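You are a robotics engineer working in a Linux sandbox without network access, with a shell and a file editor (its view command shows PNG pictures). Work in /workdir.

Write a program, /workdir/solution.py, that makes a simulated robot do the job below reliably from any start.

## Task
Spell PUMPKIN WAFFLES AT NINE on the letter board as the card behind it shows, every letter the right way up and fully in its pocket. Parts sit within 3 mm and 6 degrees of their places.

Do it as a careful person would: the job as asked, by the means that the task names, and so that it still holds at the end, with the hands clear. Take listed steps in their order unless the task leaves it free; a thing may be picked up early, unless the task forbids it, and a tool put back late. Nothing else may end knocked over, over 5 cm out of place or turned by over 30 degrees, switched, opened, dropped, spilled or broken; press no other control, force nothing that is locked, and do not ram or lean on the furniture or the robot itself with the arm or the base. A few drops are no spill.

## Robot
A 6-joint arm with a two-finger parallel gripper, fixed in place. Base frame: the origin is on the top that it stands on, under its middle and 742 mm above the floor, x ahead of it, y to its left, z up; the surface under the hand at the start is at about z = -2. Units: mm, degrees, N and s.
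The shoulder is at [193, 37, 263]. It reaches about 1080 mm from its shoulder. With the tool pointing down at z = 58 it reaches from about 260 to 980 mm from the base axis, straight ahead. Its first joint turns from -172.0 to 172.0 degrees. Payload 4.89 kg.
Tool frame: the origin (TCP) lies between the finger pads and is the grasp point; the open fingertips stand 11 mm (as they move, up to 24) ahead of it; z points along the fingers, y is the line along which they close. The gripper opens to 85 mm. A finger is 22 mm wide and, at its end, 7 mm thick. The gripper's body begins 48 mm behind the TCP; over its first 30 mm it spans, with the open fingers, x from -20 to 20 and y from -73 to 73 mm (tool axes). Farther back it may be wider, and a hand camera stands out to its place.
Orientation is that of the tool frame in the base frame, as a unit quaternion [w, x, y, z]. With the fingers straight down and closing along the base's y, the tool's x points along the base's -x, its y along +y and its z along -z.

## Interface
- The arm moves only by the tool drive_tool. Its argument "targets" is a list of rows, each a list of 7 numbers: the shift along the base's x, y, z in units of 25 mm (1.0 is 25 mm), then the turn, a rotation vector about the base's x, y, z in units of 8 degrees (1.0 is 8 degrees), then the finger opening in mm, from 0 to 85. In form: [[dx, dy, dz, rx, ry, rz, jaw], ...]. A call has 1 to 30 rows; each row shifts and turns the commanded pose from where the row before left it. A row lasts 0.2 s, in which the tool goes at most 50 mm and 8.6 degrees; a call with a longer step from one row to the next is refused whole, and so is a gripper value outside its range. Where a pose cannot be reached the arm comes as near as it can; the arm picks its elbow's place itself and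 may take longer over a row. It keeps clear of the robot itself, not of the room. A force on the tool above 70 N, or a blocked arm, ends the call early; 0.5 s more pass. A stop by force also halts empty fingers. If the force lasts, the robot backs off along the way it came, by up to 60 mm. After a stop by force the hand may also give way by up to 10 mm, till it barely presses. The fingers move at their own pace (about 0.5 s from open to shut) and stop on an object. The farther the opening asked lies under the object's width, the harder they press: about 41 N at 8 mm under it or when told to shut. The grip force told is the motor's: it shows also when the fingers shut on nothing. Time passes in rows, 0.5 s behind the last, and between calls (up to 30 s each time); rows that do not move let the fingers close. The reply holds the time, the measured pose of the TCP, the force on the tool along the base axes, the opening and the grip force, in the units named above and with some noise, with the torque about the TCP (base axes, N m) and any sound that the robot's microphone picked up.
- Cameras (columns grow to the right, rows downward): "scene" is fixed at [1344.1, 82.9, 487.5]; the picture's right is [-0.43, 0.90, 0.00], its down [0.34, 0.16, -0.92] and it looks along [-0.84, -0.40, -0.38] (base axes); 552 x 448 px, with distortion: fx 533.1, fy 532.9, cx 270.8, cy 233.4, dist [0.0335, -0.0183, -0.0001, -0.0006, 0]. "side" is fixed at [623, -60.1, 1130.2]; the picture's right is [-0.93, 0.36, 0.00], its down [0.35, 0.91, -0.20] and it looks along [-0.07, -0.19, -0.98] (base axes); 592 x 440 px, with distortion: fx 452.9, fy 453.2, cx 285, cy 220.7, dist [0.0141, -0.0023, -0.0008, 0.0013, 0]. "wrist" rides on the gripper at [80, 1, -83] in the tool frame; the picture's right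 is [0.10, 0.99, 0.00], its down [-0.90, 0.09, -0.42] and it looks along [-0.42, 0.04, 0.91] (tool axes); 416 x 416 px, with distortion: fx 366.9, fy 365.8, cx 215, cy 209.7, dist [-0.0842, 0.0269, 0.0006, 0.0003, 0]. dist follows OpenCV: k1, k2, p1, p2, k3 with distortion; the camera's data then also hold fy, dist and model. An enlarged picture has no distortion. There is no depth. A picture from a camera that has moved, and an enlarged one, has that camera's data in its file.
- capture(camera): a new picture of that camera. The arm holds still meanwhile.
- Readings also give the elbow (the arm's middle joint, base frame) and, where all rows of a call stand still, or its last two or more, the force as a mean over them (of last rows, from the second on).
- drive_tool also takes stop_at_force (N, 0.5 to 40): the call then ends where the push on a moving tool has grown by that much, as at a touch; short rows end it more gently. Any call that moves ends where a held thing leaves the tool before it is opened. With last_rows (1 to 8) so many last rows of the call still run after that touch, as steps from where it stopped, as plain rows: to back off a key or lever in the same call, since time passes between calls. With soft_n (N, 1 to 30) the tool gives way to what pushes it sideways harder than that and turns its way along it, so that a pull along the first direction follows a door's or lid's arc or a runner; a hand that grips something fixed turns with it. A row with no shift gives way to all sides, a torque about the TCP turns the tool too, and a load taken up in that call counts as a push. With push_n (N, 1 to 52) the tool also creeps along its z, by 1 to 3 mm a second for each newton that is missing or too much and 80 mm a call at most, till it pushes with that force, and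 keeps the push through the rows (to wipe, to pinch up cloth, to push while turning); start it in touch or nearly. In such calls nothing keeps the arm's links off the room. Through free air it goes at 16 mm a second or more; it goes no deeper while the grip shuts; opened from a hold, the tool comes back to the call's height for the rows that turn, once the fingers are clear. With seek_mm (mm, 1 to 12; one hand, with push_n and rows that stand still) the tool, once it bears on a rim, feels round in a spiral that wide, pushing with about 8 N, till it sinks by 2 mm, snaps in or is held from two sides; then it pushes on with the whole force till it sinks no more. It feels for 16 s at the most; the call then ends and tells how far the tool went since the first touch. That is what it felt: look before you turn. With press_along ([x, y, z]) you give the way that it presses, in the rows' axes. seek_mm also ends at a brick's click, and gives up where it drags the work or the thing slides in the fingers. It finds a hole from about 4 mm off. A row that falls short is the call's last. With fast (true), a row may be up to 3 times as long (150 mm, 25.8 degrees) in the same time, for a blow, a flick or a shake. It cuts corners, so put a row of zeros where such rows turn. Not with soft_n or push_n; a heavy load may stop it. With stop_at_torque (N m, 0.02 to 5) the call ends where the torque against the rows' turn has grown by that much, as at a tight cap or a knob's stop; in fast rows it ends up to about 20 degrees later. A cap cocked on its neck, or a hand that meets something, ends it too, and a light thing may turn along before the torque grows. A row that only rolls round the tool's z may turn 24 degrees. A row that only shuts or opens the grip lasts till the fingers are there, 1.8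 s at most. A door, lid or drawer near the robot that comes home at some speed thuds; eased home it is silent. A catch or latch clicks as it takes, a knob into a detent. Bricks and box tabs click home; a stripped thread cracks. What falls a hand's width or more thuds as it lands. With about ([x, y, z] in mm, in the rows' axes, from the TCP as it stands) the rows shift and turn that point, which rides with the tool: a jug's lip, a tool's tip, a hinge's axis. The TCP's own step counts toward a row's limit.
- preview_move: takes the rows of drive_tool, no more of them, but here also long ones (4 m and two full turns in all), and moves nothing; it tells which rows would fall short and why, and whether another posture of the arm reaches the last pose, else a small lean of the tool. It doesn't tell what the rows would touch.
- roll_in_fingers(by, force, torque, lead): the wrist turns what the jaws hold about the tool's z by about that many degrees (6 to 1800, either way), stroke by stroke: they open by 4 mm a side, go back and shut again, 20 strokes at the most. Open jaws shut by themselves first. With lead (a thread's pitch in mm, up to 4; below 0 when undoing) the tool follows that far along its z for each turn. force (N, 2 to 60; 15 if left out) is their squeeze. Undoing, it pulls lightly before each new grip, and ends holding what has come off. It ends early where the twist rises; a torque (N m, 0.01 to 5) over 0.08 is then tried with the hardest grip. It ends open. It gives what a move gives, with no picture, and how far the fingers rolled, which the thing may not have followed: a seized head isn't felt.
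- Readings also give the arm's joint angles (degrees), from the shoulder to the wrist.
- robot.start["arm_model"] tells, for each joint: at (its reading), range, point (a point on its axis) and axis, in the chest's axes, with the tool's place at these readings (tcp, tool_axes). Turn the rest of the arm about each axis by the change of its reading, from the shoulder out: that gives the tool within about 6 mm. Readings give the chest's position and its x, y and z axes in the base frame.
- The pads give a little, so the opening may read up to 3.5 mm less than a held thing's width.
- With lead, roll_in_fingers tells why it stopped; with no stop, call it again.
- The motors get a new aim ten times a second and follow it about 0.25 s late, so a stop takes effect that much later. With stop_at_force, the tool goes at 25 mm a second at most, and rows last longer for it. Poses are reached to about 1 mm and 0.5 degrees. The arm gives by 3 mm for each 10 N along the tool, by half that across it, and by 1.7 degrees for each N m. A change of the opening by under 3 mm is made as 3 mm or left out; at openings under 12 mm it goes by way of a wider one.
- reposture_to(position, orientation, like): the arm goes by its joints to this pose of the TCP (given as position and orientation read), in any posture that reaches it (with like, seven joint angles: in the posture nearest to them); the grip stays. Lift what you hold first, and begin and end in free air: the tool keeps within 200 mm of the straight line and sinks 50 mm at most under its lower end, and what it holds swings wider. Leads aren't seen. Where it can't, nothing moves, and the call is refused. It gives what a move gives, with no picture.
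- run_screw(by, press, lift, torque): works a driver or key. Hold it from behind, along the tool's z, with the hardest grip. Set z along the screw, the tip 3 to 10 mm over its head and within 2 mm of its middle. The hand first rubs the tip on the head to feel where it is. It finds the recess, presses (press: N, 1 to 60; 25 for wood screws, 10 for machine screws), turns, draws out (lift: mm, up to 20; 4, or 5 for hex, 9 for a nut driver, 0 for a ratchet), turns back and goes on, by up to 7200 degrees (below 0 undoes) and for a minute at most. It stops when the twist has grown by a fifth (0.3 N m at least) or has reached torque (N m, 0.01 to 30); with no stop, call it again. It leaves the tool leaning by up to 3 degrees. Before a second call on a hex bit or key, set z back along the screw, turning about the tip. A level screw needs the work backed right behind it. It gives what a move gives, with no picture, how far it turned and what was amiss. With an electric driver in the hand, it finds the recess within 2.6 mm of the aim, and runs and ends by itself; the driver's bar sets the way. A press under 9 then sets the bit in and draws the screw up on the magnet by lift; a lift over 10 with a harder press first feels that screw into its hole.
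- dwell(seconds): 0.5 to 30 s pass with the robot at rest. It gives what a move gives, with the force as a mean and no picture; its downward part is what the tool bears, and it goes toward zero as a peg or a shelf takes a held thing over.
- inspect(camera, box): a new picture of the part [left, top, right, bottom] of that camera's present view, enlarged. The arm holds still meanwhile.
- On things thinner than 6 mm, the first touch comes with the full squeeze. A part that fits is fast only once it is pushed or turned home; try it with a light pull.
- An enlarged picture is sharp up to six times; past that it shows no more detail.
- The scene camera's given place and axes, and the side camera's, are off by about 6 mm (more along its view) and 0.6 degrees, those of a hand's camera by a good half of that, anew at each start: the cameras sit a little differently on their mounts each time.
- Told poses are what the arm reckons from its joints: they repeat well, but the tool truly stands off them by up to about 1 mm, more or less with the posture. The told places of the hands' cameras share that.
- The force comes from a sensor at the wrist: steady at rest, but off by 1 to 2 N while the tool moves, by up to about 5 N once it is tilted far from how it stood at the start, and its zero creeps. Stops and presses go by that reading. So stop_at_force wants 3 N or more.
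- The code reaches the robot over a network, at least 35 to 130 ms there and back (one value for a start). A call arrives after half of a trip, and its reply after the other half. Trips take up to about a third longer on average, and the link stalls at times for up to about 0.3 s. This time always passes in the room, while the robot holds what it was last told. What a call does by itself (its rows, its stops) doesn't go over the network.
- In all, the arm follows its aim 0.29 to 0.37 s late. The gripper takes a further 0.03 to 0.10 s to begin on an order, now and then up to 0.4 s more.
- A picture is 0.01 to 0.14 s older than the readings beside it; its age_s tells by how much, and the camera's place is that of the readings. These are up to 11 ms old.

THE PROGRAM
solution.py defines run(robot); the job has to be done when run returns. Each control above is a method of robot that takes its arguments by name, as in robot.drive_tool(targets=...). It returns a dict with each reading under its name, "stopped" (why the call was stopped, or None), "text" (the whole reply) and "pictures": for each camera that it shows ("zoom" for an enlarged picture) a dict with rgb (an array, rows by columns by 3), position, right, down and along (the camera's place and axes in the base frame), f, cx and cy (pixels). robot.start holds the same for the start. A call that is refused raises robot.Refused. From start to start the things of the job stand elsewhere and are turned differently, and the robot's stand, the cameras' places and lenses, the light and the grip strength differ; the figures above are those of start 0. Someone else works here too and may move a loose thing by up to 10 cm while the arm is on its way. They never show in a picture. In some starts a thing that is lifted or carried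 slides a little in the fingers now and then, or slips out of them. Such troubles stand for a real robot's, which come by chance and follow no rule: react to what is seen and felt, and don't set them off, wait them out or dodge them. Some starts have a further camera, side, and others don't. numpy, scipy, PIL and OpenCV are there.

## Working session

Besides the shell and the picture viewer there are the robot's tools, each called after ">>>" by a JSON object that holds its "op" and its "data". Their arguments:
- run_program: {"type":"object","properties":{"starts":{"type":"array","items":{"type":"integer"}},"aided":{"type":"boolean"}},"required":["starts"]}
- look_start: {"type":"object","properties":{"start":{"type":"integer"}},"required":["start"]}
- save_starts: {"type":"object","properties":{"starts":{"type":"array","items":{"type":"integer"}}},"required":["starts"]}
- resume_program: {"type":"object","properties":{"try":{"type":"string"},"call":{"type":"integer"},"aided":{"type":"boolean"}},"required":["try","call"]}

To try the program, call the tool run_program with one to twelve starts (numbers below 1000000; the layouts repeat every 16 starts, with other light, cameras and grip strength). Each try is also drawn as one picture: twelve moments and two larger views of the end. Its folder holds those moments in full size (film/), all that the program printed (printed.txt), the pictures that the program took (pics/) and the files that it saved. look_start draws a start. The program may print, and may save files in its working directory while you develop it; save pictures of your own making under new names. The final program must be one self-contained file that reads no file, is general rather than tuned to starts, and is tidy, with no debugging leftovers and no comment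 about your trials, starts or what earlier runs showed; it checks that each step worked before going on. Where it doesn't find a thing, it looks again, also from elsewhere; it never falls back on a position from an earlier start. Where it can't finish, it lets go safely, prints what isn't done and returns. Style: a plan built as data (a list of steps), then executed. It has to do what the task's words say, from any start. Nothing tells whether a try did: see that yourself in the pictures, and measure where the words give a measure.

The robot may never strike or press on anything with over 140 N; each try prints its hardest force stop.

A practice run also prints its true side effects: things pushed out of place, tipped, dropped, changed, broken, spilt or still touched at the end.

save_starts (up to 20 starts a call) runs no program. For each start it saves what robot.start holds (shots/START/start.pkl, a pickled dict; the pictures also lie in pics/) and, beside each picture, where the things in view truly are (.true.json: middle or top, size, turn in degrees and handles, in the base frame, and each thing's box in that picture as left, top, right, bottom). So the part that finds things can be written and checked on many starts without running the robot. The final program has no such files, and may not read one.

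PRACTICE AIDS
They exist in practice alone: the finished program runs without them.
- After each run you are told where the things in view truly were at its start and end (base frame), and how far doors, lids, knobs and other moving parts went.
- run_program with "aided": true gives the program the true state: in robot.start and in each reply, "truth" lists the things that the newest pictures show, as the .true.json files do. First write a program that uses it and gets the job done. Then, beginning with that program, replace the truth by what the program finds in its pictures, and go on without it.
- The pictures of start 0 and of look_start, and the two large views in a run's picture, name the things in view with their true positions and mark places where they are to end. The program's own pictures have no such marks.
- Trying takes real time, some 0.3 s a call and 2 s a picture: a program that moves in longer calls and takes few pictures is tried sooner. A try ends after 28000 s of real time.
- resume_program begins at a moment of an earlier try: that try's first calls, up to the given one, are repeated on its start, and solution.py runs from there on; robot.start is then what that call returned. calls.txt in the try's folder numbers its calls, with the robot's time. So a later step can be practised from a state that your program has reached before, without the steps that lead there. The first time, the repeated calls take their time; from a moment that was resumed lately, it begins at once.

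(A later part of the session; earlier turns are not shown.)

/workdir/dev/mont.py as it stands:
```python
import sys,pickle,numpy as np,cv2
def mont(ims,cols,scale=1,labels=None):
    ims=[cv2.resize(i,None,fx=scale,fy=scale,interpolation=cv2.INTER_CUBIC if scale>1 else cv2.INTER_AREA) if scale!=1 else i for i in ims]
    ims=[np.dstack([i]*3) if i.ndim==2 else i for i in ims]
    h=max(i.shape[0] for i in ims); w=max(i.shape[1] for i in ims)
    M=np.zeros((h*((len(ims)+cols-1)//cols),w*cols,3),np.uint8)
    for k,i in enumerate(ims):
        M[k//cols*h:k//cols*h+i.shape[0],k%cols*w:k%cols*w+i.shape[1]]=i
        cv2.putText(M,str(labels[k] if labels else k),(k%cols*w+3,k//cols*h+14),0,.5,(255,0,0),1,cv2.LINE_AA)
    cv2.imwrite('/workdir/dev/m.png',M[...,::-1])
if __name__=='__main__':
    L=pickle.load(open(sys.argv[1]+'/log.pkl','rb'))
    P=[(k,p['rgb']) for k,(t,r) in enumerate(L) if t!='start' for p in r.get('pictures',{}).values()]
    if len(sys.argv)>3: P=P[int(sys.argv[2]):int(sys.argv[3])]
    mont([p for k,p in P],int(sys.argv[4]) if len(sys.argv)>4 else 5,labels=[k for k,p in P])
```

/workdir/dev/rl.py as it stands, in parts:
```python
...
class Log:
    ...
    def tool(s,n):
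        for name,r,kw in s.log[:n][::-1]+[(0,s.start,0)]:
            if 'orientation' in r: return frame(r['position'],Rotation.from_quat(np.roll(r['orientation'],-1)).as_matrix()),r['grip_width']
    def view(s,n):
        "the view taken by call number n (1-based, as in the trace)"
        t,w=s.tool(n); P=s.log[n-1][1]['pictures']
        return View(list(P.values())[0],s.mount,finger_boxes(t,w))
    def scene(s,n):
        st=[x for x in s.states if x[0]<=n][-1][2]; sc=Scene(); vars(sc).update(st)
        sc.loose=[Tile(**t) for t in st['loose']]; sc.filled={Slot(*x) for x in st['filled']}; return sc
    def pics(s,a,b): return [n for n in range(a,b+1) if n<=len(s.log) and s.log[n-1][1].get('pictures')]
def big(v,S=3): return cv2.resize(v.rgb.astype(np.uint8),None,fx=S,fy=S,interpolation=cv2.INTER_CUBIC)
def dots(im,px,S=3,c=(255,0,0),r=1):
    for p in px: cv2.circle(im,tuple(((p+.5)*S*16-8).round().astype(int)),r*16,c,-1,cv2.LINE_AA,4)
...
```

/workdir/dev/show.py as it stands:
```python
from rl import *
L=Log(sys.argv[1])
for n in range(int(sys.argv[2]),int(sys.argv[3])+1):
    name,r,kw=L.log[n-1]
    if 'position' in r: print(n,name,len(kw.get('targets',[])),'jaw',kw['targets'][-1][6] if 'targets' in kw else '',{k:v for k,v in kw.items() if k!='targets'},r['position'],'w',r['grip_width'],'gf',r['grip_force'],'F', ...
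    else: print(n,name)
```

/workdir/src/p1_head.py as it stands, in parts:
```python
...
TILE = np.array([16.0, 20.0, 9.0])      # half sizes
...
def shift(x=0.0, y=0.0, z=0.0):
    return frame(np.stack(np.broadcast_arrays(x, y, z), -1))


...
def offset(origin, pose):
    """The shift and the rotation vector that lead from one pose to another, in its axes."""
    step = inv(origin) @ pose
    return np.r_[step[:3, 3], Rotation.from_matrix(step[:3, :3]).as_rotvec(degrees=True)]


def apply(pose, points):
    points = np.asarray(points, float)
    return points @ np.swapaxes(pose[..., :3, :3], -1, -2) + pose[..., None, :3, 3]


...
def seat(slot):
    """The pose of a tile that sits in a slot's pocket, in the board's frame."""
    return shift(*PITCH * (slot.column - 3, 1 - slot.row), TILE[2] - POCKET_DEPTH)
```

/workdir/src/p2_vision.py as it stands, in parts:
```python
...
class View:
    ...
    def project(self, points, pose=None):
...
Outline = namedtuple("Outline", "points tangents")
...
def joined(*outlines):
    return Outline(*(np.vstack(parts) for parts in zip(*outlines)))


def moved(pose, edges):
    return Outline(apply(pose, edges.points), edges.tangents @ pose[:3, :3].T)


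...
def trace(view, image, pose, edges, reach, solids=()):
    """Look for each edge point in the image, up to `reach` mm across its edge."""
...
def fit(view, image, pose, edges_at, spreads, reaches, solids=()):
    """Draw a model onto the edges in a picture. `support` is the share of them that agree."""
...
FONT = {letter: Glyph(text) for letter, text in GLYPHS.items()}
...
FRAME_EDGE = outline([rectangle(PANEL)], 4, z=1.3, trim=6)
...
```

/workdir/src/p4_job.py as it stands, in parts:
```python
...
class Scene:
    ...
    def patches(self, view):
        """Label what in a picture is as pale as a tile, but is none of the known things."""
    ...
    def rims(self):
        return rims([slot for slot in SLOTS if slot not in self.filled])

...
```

>>> {"op": "run_program", "data": {"starts": [11,12,10,16]}}

```text
start 11: the program ran to its end; ended at 2005 s after 1072 calls; force stops 0; side effects: none; picture: runs/018_start11/film.png
truly, at the start (base frame, mm): letter p tile middle [366.0, 171.0, 6.0], turned 115.0 degrees; letter u tile middle [557.0, 30.0, 6.0], turned 143.0 degrees; letter m tile middle [853.0, -477.0, 6.0], turned -173.0 degrees; letter p tile middle [331.0, -57.0, 6.0], turned -147.0 degrees; letter k tile middle [874.0, -366.0, 6.0], turned -61.0 degrees; letter i tile middle [514.0, -468.0, 6.0], turned -129.0 degrees; letter n tile middle [684.0, -443.0, 6.0], turned 58.0 degrees; letter w tile middle [919.0, -238.0, 6.0], turned -43.0 degrees; letter a tile middle [705.0, -545.0, 6.0], turned 70.0 degrees; letter f tile middle [796.0, -607.0, 6.0], turned -168.0 degrees; letter f tile middle [488.0, 125.0, 6.0], turned -33.0 degrees; letter l tile middle [976.0, -375.0, 6.0], turned -88.0 degrees; letter e tile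 middle [281.0, -302.0, 6.0], turned 96.0 degrees; letter s tile middle [914.0, -132.0, 6.0], turned -90.0 degrees; letter a tile middle [749.0, -137.0, 6.0], turned -24.0 degrees; letter t tile middle [733.0, -378.0, 6.0], turned -169.0 degrees
truly, at the end (base frame, mm): letter p tile middle [559.0, -82.0, 63.0], turned -56.0 degrees; letter u tile middle [581.0, -113.0, 63.0], turned -56.0 degrees; letter m tile middle [602.0, -145.0, 63.0], turned -56.0 degrees; letter p tile middle [623.0, -176.0, 63.0], turned -56.0 degrees; letter k tile middle [644.0, -207.0, 63.0], turned -56.0 degrees; letter i tile middle [665.0, -239.0, 63.0], turned -56.0 degrees; letter n tile middle [687.0, -270.0, 64.0], turned -56.0 degrees; letter w tile middle [506.0, -118.0, 50.0], turned -56.0 degrees; letter a tile middle [450.0, -154.0, 36.0], turned -56.0 degrees; letter f tile middle [568.0, -212.0, 49.0], turned -56.0 degrees; letter f tile middle [547.0, -181.0, 49.0], turned -56.0 degrees; letter l tile middle [590.0, -244.0, 49.0], turned -56.0 degrees; letter e tile middle [578.0, -343.0, 36.0], turned -56.0 degrees; letter s tile middle [595.0, -58.0, 82.0], turned -84.0 degrees; letter a tile middle [526.0, -149.0, 49.0], turned -56.0 degrees; letter t tile middle [472.0, -186.0, 36.0], turned -56.0 degrees
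Setback in 'put U in row 1, pocket 2': the fingers did not get hold of its tile
Setback in 'put P in row 1, pocket 4': the P slipped out of the fingers
Setback in 'put K in row 1, pocket 5': the K slipped out of the fingers
Setback in 'put I in row 1, pocket 6': the I slipped out of the fingers
Setback in 'put W in row 2, pocket 1': the W slipped out of the fingers
Setback in 'put F in row 2, pocket 3': the F slipped out of the fingers
Setback in 'put L in row 2, pocket 5': the L slipped out of the fingers
Setback in 'put S in row 2, pocket 7': the S slipped out of the fingers
Setback in 'put S in row 2, pocket 7': its tile is not found
Setback in 'put S in row 2, pocket 7': its tile is not found
Setback in 'put T in row 3, pocket 2': the T slipped out of the fingers
Setback in 'put S in row 2, pocket 7': its tile is not found
Setback in 'put S in row 2, pocket 7': its tile is not found
Setback in 'put S in row 2, pocket 7': its tile is not found
Setback in 'put S in row 2, pocket 7': its tile is not found
Setback in 'put S in row 2, pocket 7': its tile is not found
Setback in 'put S in row 2, pocket 7': its tile is not found
Not done: put S in row 2, pocket 7; check the board

start 12: the program ran to its end; ended at 2695 s after 1301 calls; force stops 0; side effects: none; picture: runs/018_start12/film.png
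truly, at the start (base frame, mm): letter p tile middle [496.0, 112.0, 3.0], turned -66.0 degrees; letter u tile middle [775.0, -224.0, 3.0], turned -59.0 degrees; letter m tile middle [719.0, -418.0, 3.0], turned 166.0 degrees; letter p tile middle [385.0, -325.0, 3.0], turned -131.0 degrees; letter k tile middle [443.0, 175.0, 3.0], turned -146.0 degrees; letter i tile middle [397.0, 82.0, 3.0], turned 84.0 degrees; letter n tile middle [755.0, -684.0, 3.0], turned 151.0 degrees; letter w tile middle [626.0, -454.0, 3.0], turned -42.0 degrees; letter a tile middle [370.0, 170.0, 3.0], turned -79.0 degrees; letter f tile middle [438.0, -499.0, 3.0], turned -176.0 degrees; letter f tile middle [338.0, 46.0, 3.0], turned -57.0 degrees; letter l tile middle [358.0, -147.0, 3.0], turned -112.0 degrees; letter e tile middle [862.0, -425.0, 3.0], turned 34.0 degrees; letter s tile middle [926.0, -432.0, 3.0], turned 27.0 degrees; letter a tile middle [334.0, -262.0, 3.0], turned 28.0 degrees; letter t tile middle [291.0, 102.0, 3.0], turned 148.0 degrees
truly, at the end (base frame, mm): letter p tile middle [614.0, -242.0, 61.0], turned -82.0 degrees; letter u tile middle [603.0, -167.0, 61.0], turned -82.0 degrees; letter m tile middle [608.0, -204.0, 60.0], turned -82.0 degrees; letter p tile middle [598.0, -129.0, 60.0], turned -82.0 degrees; letter k tile middle [619.0, -279.0, 60.0], turned -82.0 degrees; letter i tile middle [454.0, 13.0, 14.0], turned 180.0 degrees; letter n tile middle [494.0, -335.0, 33.0], turned -82.0 degrees; letter w tile middle [533.0, -138.0, 47.0], turned -82.0 degrees; letter a tile middle [468.0, -146.0, 33.0], turned -82.0 degrees; letter f tile middle [549.0, -250.0, 47.0], turned -82.0 degrees; letter f tile middle [543.0, -213.0, 47.0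], turned -82.0 degrees; letter l tile middle [554.0, -289.0, 47.0], turned -82.0 degrees; letter e tile middle [500.0, -372.0, 33.0], turned -82.0 degrees; letter s tile middle [564.0, -363.0, 47.0], turned -82.0 degrees; letter a tile middle [538.0, -175.0, 47.0], turned -82.0 degrees; letter t tile middle [473.0, -185.0, 33.0], turned -82.0 degrees
Setback in 'put P in row 1, pocket 4': the P slipped out of the fingers
Setback in 'put P in row 1, pocket 4': the fingers did not get hold of its tile
Setback in 'put K in row 1, pocket 5': the K slipped out of the fingers
Setback in 'put I in row 1, pocket 6': the I slipped out of the fingers
Setback in 'put W in row 2, pocket 1': the W slipped out of the fingers
Setback in 'put F in row 2, pocket 3': the F slipped out of the fingers
Setback in 'put F in row 2, pocket 4': its tile can't be reached
Setback in 'put F in row 2, pocket 4': its tile can't be reached
Setback in 'put F in row 2, pocket 4': its tile can't be reached
Setback in 'put L in row 2, pocket 5': the L slipped out of the fingers
Setback in 'put S in row 2, pocket 7': the S slipped out of the fingers
Setback in 'put T in row 3, pocket 2': the T slipped out of the fingers
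Setback in 'put I in row 3, pocket 5': its tile is not found
Setback in 'put I in row 3, pocket 5': its tile is not found
Setback in 'put I in row 3, pocket 5': its tile is not found
 1260, in head_for
    if not self.drive(way):
           ~~~~~~~~~~^^^^^
  File "solution.py", line 1838, in _drive
    r = _dr(j, poses, **k)
  File "solution.py", line 1240, in drive
    arrived = arm.drive(poses, **options)
  File "solution.py", line 891, in drive
    self.read(self.robot.drive_tool(targets=self.rows(part), **options))
              ~~~~~~~~~~~~~~~~~~~~~^^^^^^^^^^^^^^^^^^^^^^^^^^^^^^^^^^^^
  File "solution.py", line 1784, in call
    if len(_G["log"]) > 1300: raise RuntimeError("call cap")
                              ^^^^^^^^^^^^^^^^^^^^^^^^^^^^^^
RuntimeError: call cap

start 10: the program ran to its end; ended at 2220 s after 1301 calls; force stops 0; side effects: none; picture: runs/018_start10/film.png
truly, at the start (base frame, mm): letter p tile middle [213.0, 219.0, 5.0], turned -49.0 degrees; letter u tile middle [475.0, -427.0, 5.0], turned 27.0 degrees; letter m tile middle [827.0, -272.0, 5.0], turned 146.0 degrees; letter p tile middle [523.0, 276.0, 5.0], turned -76.0 degrees; letter k tile middle [827.0, -508.0, 5.0], turned 142.0 degrees; letter i tile middle [409.0, 183.0, 5.0], turned 162.0 degrees; letter n tile middle [800.0, -175.0, 5.0], turned -42.0 degrees; letter w tile middle [714.0, -42.0, 5.0], turned 68.0 degrees; letter a tile middle [819.0, -414.0, 5.0], turned 97.0 degrees; letter f tile middle [896.0, -48.0, 5.0], turned -131.0 degrees; letter f tile middle [640.0, -216.0, 5.0], turned 110.0 degrees; letter l tile middle [551.0, -372.0, 5.0], turned -144.0 degrees; letter e tile middle [628.0, -485.0, 5.0], turned -23.0 degrees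; letter s tile middle [732.0, -194.0, 5.0], turned 134.0 degrees; letter a tile middle [329.0, 188.0, 5.0], turned 131.0 degrees; letter t tile middle [298.0, -194.0, 5.0], turned 103.0 degrees
truly, at the end (base frame, mm): letter p tile middle [561.0, -11.0, 63.0], turned -47.0 degrees; letter u tile middle [509.0, 45.0, 63.0], turned -47.0 degrees; letter m tile middle [535.0, 17.0, 63.0], turned -47.0 degrees; letter p tile middle [484.0, 72.0, 63.0], turned -47.0 degrees; letter k tile middle [587.0, -39.0, 63.0], turned -47.0 degrees; letter i tile middle [613.0, -67.0, 63.0], turned -47.0 degrees; letter n tile middle [638.0, -94.0, 63.0], turned -47.0 degrees; letter w tile middle [627.0, -27.0, 80.0], turned 132.0 degrees; letter a tile middle [461.0, 0.0, 49.0], turned -47.0 degrees; letter f tile middle [513.0, -56.0, 49.0], turned -47.0 degrees; letter f tile middle [487.0, -28.0, 49.0], turned -47.0 degrees; letter l tile middle [539.0, -83.0, 49.0], turned -47.0 degrees; letter e tile middle [565.0, -111.0, 49.0], turned -47.0 degrees; letter s tile middle [591.0, -139.0, 49.0], turned -47.0 degrees; letter a tile middle [387.0, -17.0, 35.0], turned -47.0 degrees; letter t tile middle [413.0, -45.0, 35.0], turned -47.0 degrees
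Setback in 'put P in row 1, pocket 4': the P slipped out of the fingers
Setback in 'put K in row 1, pocket 5': the K slipped out of the fingers
Setback in 'put I in row 1, pocket 6': the I slipped out of the fingers
Setback in 'put I in row 1, pocket 6': the fingers did not get hold of its tile
Setback in 'put W in row 2, pocket 1': the W slipped out of the fingers
Setback in 'put W in row 2, pocket 1': its tile is not found
Setback in 'put W in row 2, pocket 1': its tile is not found
Setback in 'put A in row 2, pocket 2': the A slipped out of the fingers
Setback in 'put F in row 2, pocket 3': the F slipped out of the fingers
Setback in 'put F in row 2, pocket 4': the F slipped out of the fingers
Setback in 'put L in row 2, pocket 5': the L slipped out of the fingers
Setback in 'put S in row 2, pocket 7': the S slipped out of the fingers
Setback in 'put T in row 3, pocket 2': the T slipped out of the fingers
Setback in 'put N in row 3, pocket 6': the tile would not go into its pocket
r(*a, **k)
  File "solution.py", line 1532, in take
    arm.grip(grasp.width - 14)
    ~~~~~~~~^^^^^^^^^^^^^^^^^^
  File "solution.py", line 908, in grip
    self.drive([self.aim, self.aim])
    ~~~~~~~~~~^^^^^^^^^^^^^^^^^^^^^^
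  File "solution.py", line 891, in drive
    self.read(self.robot.drive_tool(targets=self.rows(part), **options))
              ~~~~~~~~~~~~~~~~~~~~~^^^^^^^^^^^^^^^^^^^^^^^^^^^^^^^^^^^^
  File "solution.py", line 1784, in call
    if len(_G["log"]) > 1300: raise RuntimeError("call cap")
                              ^^^^^^^^^^^^^^^^^^^^^^^^^^^^^^
RuntimeError: call cap

start 16: the program ran to its end; ended at 1160 s after 655 calls; force stops 0; side effects: none; picture: runs/018_start16/film.png
truly, at the start (base frame, mm): letter p tile middle [810.0, -227.0, 7.0], turned 83.0 degrees; letter u tile middle [348.0, -514.0, 7.0], turned -58.0 degrees; letter m tile middle [354.0, -78.0, 7.0], turned -111.0 degrees; letter p tile middle [264.0, -178.0, 7.0], turned 111.0 degrees; letter k tile middle [462.0, -201.0, 7.0], turned -170.0 degrees; letter i tile middle [421.0, -530.0, 7.0], turned -57.0 degrees; letter n tile middle [107.0, -436.0, 7.0], turned 53.0 degrees; letter w tile middle [182.0, -231.0, 7.0], turned 16.0 degrees; letter a tile middle [778.0, -362.0, 7.0], turned -67.0 degrees; letter f tile middle [719.0, -548.0, 7.0], turned -171.0 degrees; letter f tile middle [234.0, -380.0, 7.0], turned -5.0 degrees; letter l tile middle [675.0, -634.0, 7.0], turned -34.0 degrees; letter e tile middle [308.0, -323.0, 7.0], turned 73.0 degrees; letter s tile middle [116.0, -557.0, 7.0], turned -169.0 degrees; letter a tile middle [726.0, -453.0, 7.0], turned -83.0 degrees; letter t tile middle [170.0, -158.0, 7.0], turned -10.0 degrees
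truly, at the end (base frame, mm): letter p tile middle [600.0, -456.0, 64.0], turned 171.0 degrees; letter u tile middle [563.0, -449.0, 64.0], turned 170.0 degrees; letter m tile middle [525.0, -443.0, 64.0], turned 170.0 degrees; letter p tile middle [488.0, -436.0, 64.0], turned 171.0 degrees; letter k tile middle [450.0, -429.0, 64.0], turned 170.0 degrees; letter i tile middle [413.0, -423.0, 64.0], turned 170.0 degrees; letter n tile middle [435.0, -295.0, 36.0], turned 171.0 degrees; letter w tile middle [611.0, -391.0, 50.0], turned 170.0 degrees; letter a tile middle [622.0, -326.0, 36.0], turned 170.0 degrees; letter f tile middle [536.0, -378.0, 50.0], turned 170.0 degrees; letter f tile middle [499.0, -371.0, 50.0], turned 170.0 degrees; letter l tile middle [462.0, -365.0, 50.0], turned 170.0 degrees; letter e tile middle [397.0, -288.0, 36.0], turned 170.0 degrees; letter s tile middle [386.0, -352.0, 50.0], turned 171.0 degrees; letter a tile middle [574.0, -384.0, 50.0], turned 170.0 degrees; letter t tile middle [585.0, -320.0, 36.0], turned 170.0 degrees
Setback in 'put P in row 1, pocket 4': the P slipped out of the fingers
Setback in 'put K in row 1, pocket 5': the K slipped out of the fingers
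Setback in 'put I in row 1, pocket 6': the I slipped out of the fingers
Setback in 'put W in row 2, pocket 1': the W slipped out of the fingers
Setback in 'put F in row 2, pocket 3': the F slipped out of the fingers
Setback in 'put L in row 2, pocket 5': the L slipped out of the fingers
Setback in 'put S in row 2, pocket 7': the S slipped out of the fingers
Setback in 'put T in row 3, pocket 2': the T slipped out of the fingers
Done.
```

```bash
cd /workdir && g(){ awk "/$2/{f=1} f" runs/018_start$1/trace.txt | grep -v "\] note\|suspects \[\]\|track\|reply" | head -$3 | cut -c1-165; echo; }; g 11 "SABOTAGE.*'S'" 8; g 10 "SABOTAGE.*'W'" 8; g 12 "SABOTAGE.*'I'" 34 | grep -v suspects; g 10 "STEP put N in row 3, pocket 6" 22
```

```text
[432] SABOTAGE path Slot(letter='S', row=1, column=6) [ 599.5  -105.85  141.56]
[436] suspects [[591.0, -48.0, 56.0]]
[436] examine [590.88 -47.69  56.28] -> None
[478] suspects [[603.0, -62.0, 54.0]]
[478] examine [602.96 -62.18  53.54] -> None
[525] == STEP put A in row 3, pocket 1 cpu 149
[525] best_grasp A at [ 703.84 -544.89    5.62] 71 cost 2.7 jaw 56.0 tilt 0
[527] best_grasp A at [ 704.62 -544.76    5.62] 71 cost 2.1 jaw 56.0 tilt 0

[312] SABOTAGE path Slot(letter='W', row=1, column=0) [607.75 -34.95 144.16]
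[316] suspects [[631.0, -22.0, 61.0]]
[316] examine [630.67 -22.32  61.09] -> None
[409] == STEP put A in row 2, pocket 2 cpu 83
[409] best_grasp A at [328.56 187.88   5.42] 131 cost 2.4 jaw 56.0 tilt 0
[409] best_grasp A at [ 818.97 -413.85    5.42] 97 cost 2.2 jaw 56.0 tilt 0
[411] best_grasp A at [328.56 187.88   5.42] 131 cost 2.4 jaw 56.0 tilt 0
[411] best_grasp A at [ 818.94 -413.57    5.42] 97 cost 2.1 jaw 56.0 tilt 0

[388] SABOTAGE path Slot(letter='I', row=0, column=5) [503.08 -16.32 121.77]
[400] fit_block [510.22 -10.51   8.95] up [-1.    0.05 -0.06] heading -155 fill 0.59
[400] examine [509.24  -7.54  11.46] -> I [511.75  -9.58  10.11] up [ 1.    0.01 -0.01] heading 119 score 0.89
[400] best_grasp I at [ 305.33 -115.47    2.46] -60 cost 8.1 jaw 56.0 tilt 10
[400] best_grasp I at [511.75  -9.58  10.11] 119 cost 19.9 jaw 56.0 tilt 41
[408] fit_block [511.21  -9.45   8.09] up [-1.    0.04  0.05] heading 108 fill 0.55
[408] examine [511.75  -9.58  10.11] -> None
[418] fit_block [509.56 -11.88   9.72] up [-0.99  0.09 -0.15] heading -141 fill 0.55
[418] examine [507.99  -8.11  11.46] -> None
[470] fit_block [511.75  -7.09   8.92] up [-0.99  0.04  0.15] heading 80 fill 0.59
[470] examine [514.23  -5.74  11.46] -> I [511.75  -7.09   8.92] up [-0.99 -0.04 -0.15] heading 80 score 0.00
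[470] best_grasp I at [ 305.33 -115.47    2.46] -60 cost 8.3 jaw 56.0 tilt 10
[470] best_grasp I at [511.75  -7.09   8.92] 80 cost 40.2 jaw 56.0 tilt 9

[793] == STEP put N in row 3, pocket 6 cpu 159
[793] best_grasp N at [313.6   87.76   5.42] 10 cost 8.1 jaw 56.0 tilt 10
[796] right_way_up flipped False
[796] best_grasp N at [313.47  88.3    5.42] 10 cost 7.9 jaw 56.0 tilt 10
[800] take None
[802] measure_held True slid [-0.12  0.29 -2.77 -0.06  0.97  0.13] at [-2.73  0.23 26.88] score 0.98 sup 1.00
[804]    lowered [-0.3   0.33 10.13]
[805]    lowered [-0.03 -0.01  7.13]
[807]    lowered [-0.29 -0.19  9.73]
[808]    lowered [0.09 0.3  6.98]
[812] measure_held True slid [-0.22  0.09  0.08 -0.01  0.24  0.06] at [-2.5   0.32 26.83] score 0.98 sup 1.00
[814]    lowered [ 0.15  0.28 10.26]
[815]    lowered [-0.49  0.45  7.25]
[817]    lowered [ 0.87 -0.5  10.07]
[818]    lowered [ 2.28 -0.15  6.01]
[820]    lowered [-1.37  0.11 10.15]
[821]    lowered [-0.75  0.45  7.22]
[823]    lowered [ 0.31  1.01 10.06]
[824]    lowered [0.85 1.25 7.05]
[826]    lowered [-0.35 -1.07  9.89]
[827]    lowered [ 0.13 -0.84  7.18]
[831] measure_held True slid [ 0.08  0.07 -0.51 -0.    0.2   0.04] at [-2.66  0.4  27.32] score 0.98 sup 1.00
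```

```bash
cd /workdir/dev && cat > t30.py <<'E'
from rl import *
ims=[];lab=[]
for a in sys.argv[1:]:
    run,ns=a.split(':'); L=Log(run)
    for n in map(int,ns.split(',')):
        sc=L.scene(n); v=L.view(n); P=sc.patches(v); im=v.rgb.astype(np.uint8).copy()
        for val,c in ((1,(255,0,0)),(0,(0,0,255))):
            m=cv2.resize(np.uint8(P.labels==val),im.shape[1::-1],interpolation=0); cv2.drawContours(im,cv2.findContours(m,cv2.RETR_LIST,cv2.CHAIN_APPROX_NONE)[0],-1,c,1)
        ims.append(im); lab.append(n)
mont(ims,4,.85,labels=lab)
E
python3 t30.py 18_11:436,478 18_10:316,802 18_12:402,404,406,408
```

```text
(no output)
```

View /workdir/dev/m.png

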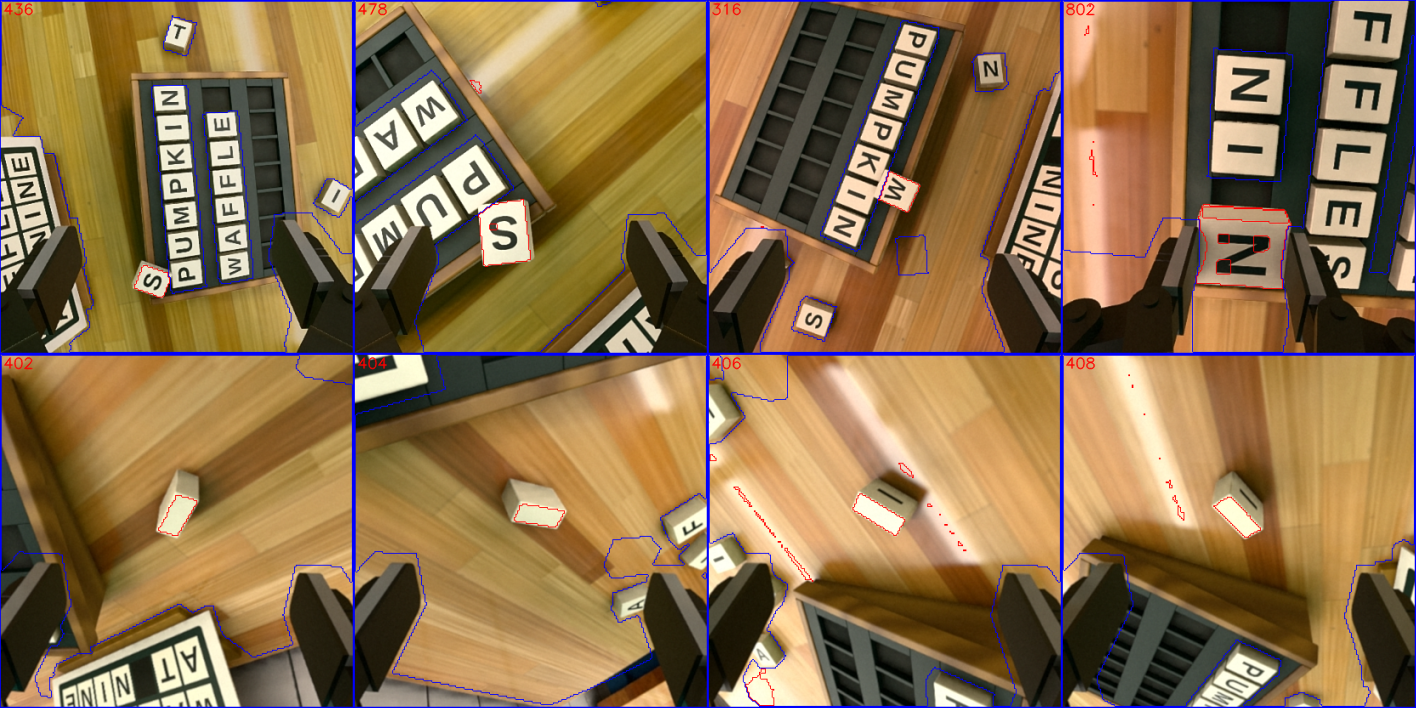

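```bash
cd /workdir && awk '/STEP put N in row 3, pocket 6/{f=1} f' runs/018_start10/trace.txt | grep "measure_held\|track\|set_down\|STEP" | head -24 | cut -c1-150; grep "track" runs/018_start10/trace.txt | head -22 | tail -9; cd dev; python3 show.py 18_10 803 808 | cut -c1-150; python3 - <<'E'
from rl import *
L=Log('18_10'); ims=[]
for n in (792,812,L.pics(870,890)[0]):
    v=L.view(n); sc=L.scene(n); im=big(v,2); dots(im,v.project(apply(sc.board,sc.rims().points)),2); ims.append(im)
mont(ims,3,.6)
E
```

```text
[793] == STEP put N in row 3, pocket 6 cpu 159
[802] measure_held True slid [-0.12  0.29 -2.77 -0.06  0.97  0.13] at [-2.73  0.23 26.88] score 0.98 sup 1.00
[802] track support 0.68 n 37 moved [-2.25 -0.23  0.   -0.01]
[812] measure_held True slid [-0.22  0.09  0.08 -0.01  0.24  0.06] at [-2.5   0.32 26.83] score 0.98 sup 1.00
[812] track support 0.75 n 51 moved [-0.15  0.14  0.   -0.01]
[831] measure_held True slid [ 0.08  0.07 -0.51 -0.    0.2   0.04] at [-2.66  0.4  27.32] score 0.98 sup 1.00
[831] track support 0.76 n 49 moved [-0.03  0.1   0.    0.01]
[837] measure_held True slid [ 0.64 -0.17 -2.28 -0.04 -0.7   0.08] at [-3.63  0.23 29.48] score 0.97 sup 0.97
[841] set_down None
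[850] measure_held True slid [-0.17  0.6  -0.35 -0.01  0.71  0.02] at [ 0.17  0.41 22.32] score 0.98 sup 0.99
[850] track support 0.67 n 33 moved [-0.99 -0.16  0.   -0.03]
[860] measure_held True slid [ 0.14 -0.08 -0.1  -0.03  0.18  0.04] at [ 0.03  0.33 22.43] score 0.98 sup 0.99
[860] track support 0.58 n 31 moved [-2.21  0.11  0.   -0.02]
[879] measure_held True slid [-0.17  0.44  0.2  -0.02  0.21  0.03] at [ 0.2   0.77 22.23] score 0.98 sup 0.99
[879] track support 0.52 n 31 moved [ 0.15  0.3   0.   -0.02]
[904] measure_held True slid [ 1.15 -0.5  -0.81 -0.07 -0.48  0.07] at [-0.94  0.28 23.06] score 0.97 sup 0.87
[908] set_down None
[917] measure_held True slid [ 0.06  0.17 -0.65 -0.01  0.76  0.01] at [-0.49  0.19 22.53] score 0.98 sup 0.99
[917] track support 0.61 n 33 moved [ 0.32 -0.49  0.    0.  ]
[927] measure_held True slid [ 0.13  0.3   0.23 -0.01  0.19  0.01] at [-0.62  0.49 22.3 ] score 0.98 sup 0.99
[927] track support 0.58 n 33 moved [-1.5   0.32  0.    0.  ]
[946] measure_held True slid [-0.21  0.14  0.12 -0.01  0.15  0.02] at [-0.41  0.63 22.17] score 0.98 sup 0.98
[946] track support 0.61 n 33 moved [ 0.79 -0.01  0.    0.01]
[971] measure_held True slid [ 1.23 -0.41 -1.31 -0.09 -0.81  0.1 ] at [-1.61  0.23 23.51] score 0.97 sup 0.82
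[683] track support 1.00 n 111 moved [-0.71  1.93  0.    0.05]
[757] track support 1.00 n 117 moved [ 0.31 -0.26  0.   -0.01]
[772] track support 1.00 n 127 moved [-0.15 -0.35  0.    0.02]
[787] track support 0.90 n 58 moved [-0.14 -0.44  0.   -0.01]
[802] track support 0.68 n 37 moved [-2.25 -0.23  0.   -0.01]
[812] track support 0.75 n 51 moved [-0.15  0.14  0.   -0.01]
[831] track support 0.76 n 49 moved [-0.03  0.1   0.    0.01]
[850] track support 0.67 n 33 moved [-0.99 -0.16  0.   -0.03]
[860] track support 0.58 n 31 moved [-2.21  0.11  0.   -0.02]
803 drive_tool 4 jaw 26.0 {} [508.6, -162.6, 86.2] w 40.0 gf 62.4 F [1.0, 0.1, 0.5] t 1547.3 None
804 drive_tool 4 jaw 26.0 {'stop_at_force': 6} [511.3, -159.6, 71.2] w 40.0 gf 62.6 F [0.8, -0.2, 0.9] t 1548.9 None
805 drive_tool 5 jaw 26.0 {'stop_at_force': 6} [511.7, -159.6, 68.2] w 40.0 gf 62.9 F [0.9, -0.2, 2.1] t 1550.4 stopped in row 5: the force on the too
806 drive_tool 1 jaw 26.0 {} [511.2, -160.7, 71.7] w 40.0 gf 62.7 F [0.9, 0.0, 0.4] t 1551.4 None
807 drive_tool 1 jaw 26.0 {'stop_at_force': 6} [511.0, -159.9, 70.7] w 40.0 gf 63.0 F [0.8, -0.4, 0.5] t 1552.4 None
808 drive_tool 5 jaw 26.0 {'stop_at_force': 6} [512.0, -159.5, 68.1] w 40.0 gf 62.6 F [0.7, -0.3, 1.5] t 1554.0 stopped in row 5: the force on the tooTraceback (most recent call last):
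  File "<stdin>", line 4, in <module>
  File "/workdir/dev/rl.py", line 17, in view
    return View(list(P.values())[0],s.mount,finger_boxes(t,w))
                ~~~~~~~~~~~~~~~~^^^
IndexError: list index out of range
```

View /workdir/dev/m.png

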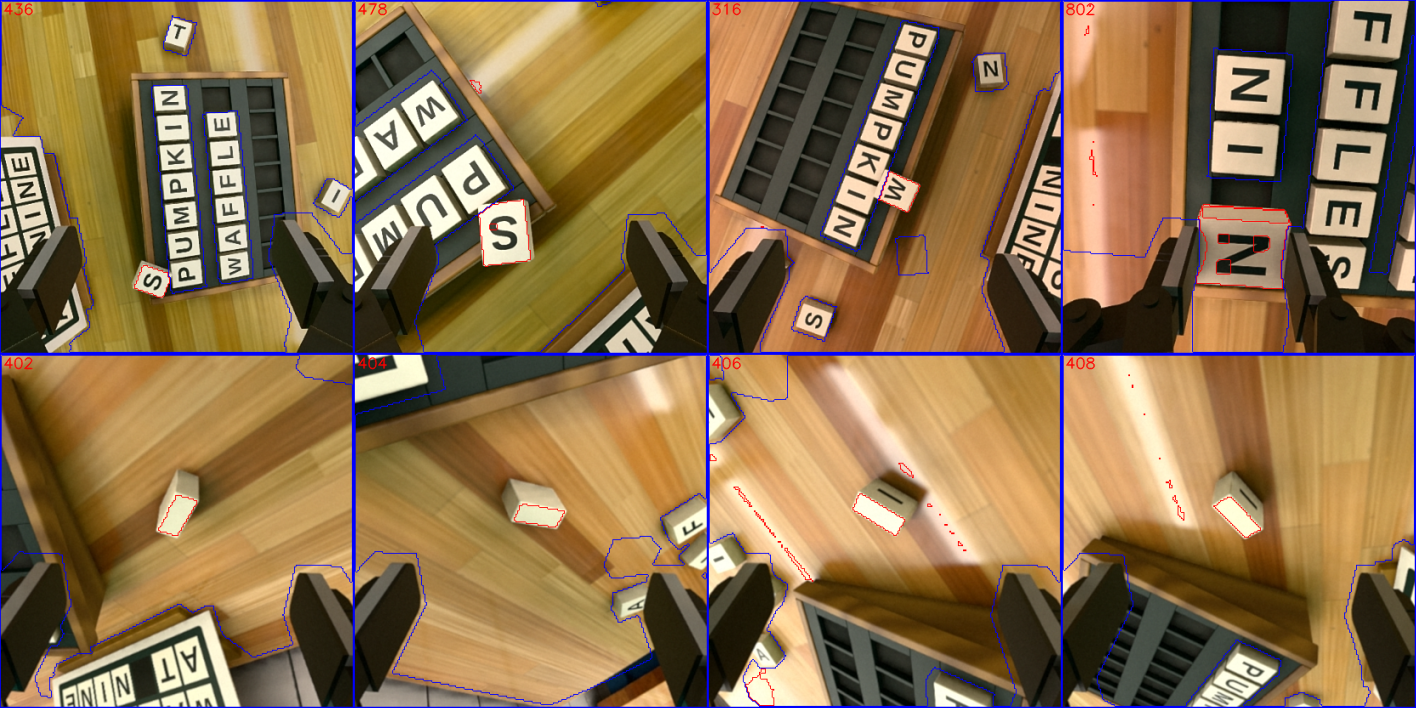

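```bash
cd /workdir/dev && cat > t31.py <<'E'
from rl import *
def marks(sc,k):
    E=[sc.rims()]
    if 'f' in k: E.append(FRAME_EDGE)
    if 'g' in k:
        for s in sc.filled:
            e=FONT[s.letter].edges; st=len(e.points)//14; E.append(moved(seat(s),Outline(e.points[::st],e.tangents[::st])))
    return joined(*E)
for run in '18_10 15_13 15_14 15_15 15_19 15_20 15_21 15_23 15_25 15_26'.split():
    L=Log(run); R={k:[] for k in ('r','rf','rg','rfg')}; n1=[x[0] for x in L.states if x[1].startswith('put P')][0]; B=L.scene(n1).board; seen=set()
    for l,l2 in zip(L.trace,L.trace[1:]):
        m=re.match(r'\[(\d+)\] measure_held (\w+) .* at \[(.*?)\]',l)
        if m and 'track' in l2:
            n=int(m[1]); v=L.view(n); tool,w=L.tool(n); p=np.array(m[3].split(),float); sc=L.scene(n)
            if len(sc.filled) in seen: continue
            seen.add(len(sc.filled))
            for k in R:
                sol=[(B@seat(s)@shift(z=-2.1),TILE+2) for s in sc.filled]+[(tool@shift(*p),TILE+2)]
                r=fit(v,v.grey,B,lambda _:marks(sc,k),(3,3,.005,.001,.001,.1),(3,1.5,1),sol); R[k].append(np.r_[offset(B,r.pose)[:2],r.support,r.traces.tried])
    R={k:np.array(a) for k,a in R.items()}; good=R['r'][:,3]>100
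    print(run,'last x r',R['r'][-3:,0],'|',' | '.join('%s %s d %s sup %.2f'%(k,R[k][-3:,0],abs(R[k]-R['r'])[good].max(0)[:2],R[k][:,2].min()) for k in ('rf','rg','rfg')))
E
python3 t31.py
```

```text
18_10 last x r [-0.52 -0.63 -0.19] | rf [-0.49 -0.5  -0.24] d [0.14 0.27] sup 0.77 | rg [-0.44 -0.65 -0.34] d [0.08 0.35] sup 0.87 | rfg [-0.43 -0.6  -0.34] d [0.16 0.48] sup 0.76
15_13 last x r [-0.21 -0.   -0.  ] | rf [-0.05  1.08  0.73] d [0.12 0.15] sup 0.73 | rg [-0.34  0.05 -0.25] d [0.2  0.08] sup 0.76 | rfg [-0.21  0.13 -0.12] d [0.2  0.11] sup 0.66
15_14 last x r [0.36 0.   0.  ] | rf [0.37 0.49 0.49] d [0.12 0.13] sup 0.65 | rg [ 0.05 -0.38 -0.08] d [0.22 0.26] sup 0.77 | rfg [ 0.05 -0.29 -0.  ] d [0.19 0.33] sup 0.63
15_15 last x r [-0.09 -0.02 -0.  ] | rf [0.03 0.32 0.16] d [0.2  0.14] sup 0.79 | rg [-0.22  0.1  -0.33] d [0.29 0.18] sup 0.80 | rfg [-0.16  0.15 -0.25] d [0.2  0.14] sup 0.81
15_19 last x r [-0.09 -0.04  0.  ] | rf [-0.14 -0.04  0.13] d [0.17 0.29] sup 0.83 | rg [0.03 0.3  0.39] d [0.17 0.26] sup 0.83 | rfg [0.04 0.29 0.36] d [0.2  0.23] sup 0.80
15_20 last x r [ 0.08 -0.   -0.  ] | rf [0.11 0.6  0.09] d [0.2 0.2] sup 0.78 | rg [-0.17 -0.14 -0.31] d [0.28 0.12] sup 0.80 | rfg [-0.15 -0.02 -0.32] d [0.27 0.13] sup 0.62
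15_21 last x r [0.26 0.05 0.  ] | rf [0.21 0.17 0.35] d [0.24 0.15] sup 0.66 | rg [ 0.15 -0.34  0.16] d [0.33 0.51] sup 0.86 | rfg [ 0.15 -0.31  0.21] d [0.38 0.53] sup 0.75
15_23 last x r [-1.12 -0.96  0.  ] | rf [-1.04 -1.17 -0.62] d [0.09 0.15] sup 0.43 | rg [-1.22 -1.07 -1.06] d [0.37 0.33] sup 0.79 | rfg [-1.21 -1.14 -0.96] d [0.41 0.38] sup 0.66
15_25 last x r [-0.07  0.    0.  ] | rf [-0.2   0.   -0.21] d [0.09 0.09] sup 0.80 | rg [-0.19 -0.45 -0.53] d [0.21 0.22] sup 0.67 | rfg [-0.24 -0.44 -0.44] d [0.21 0.18] sup 0.63
15_26 last x r [ 0.42 -2.75 -0.  ] | rf [ 0.49 -2.8   0.66] d [0.18 0.17] sup 0.66 | rg [0.61 0.32 0.27] d [0.25 0.08] sup 0.80 | rfg [0.74 0.31 0.44] d [0.27 0.09] sup 0.68
```

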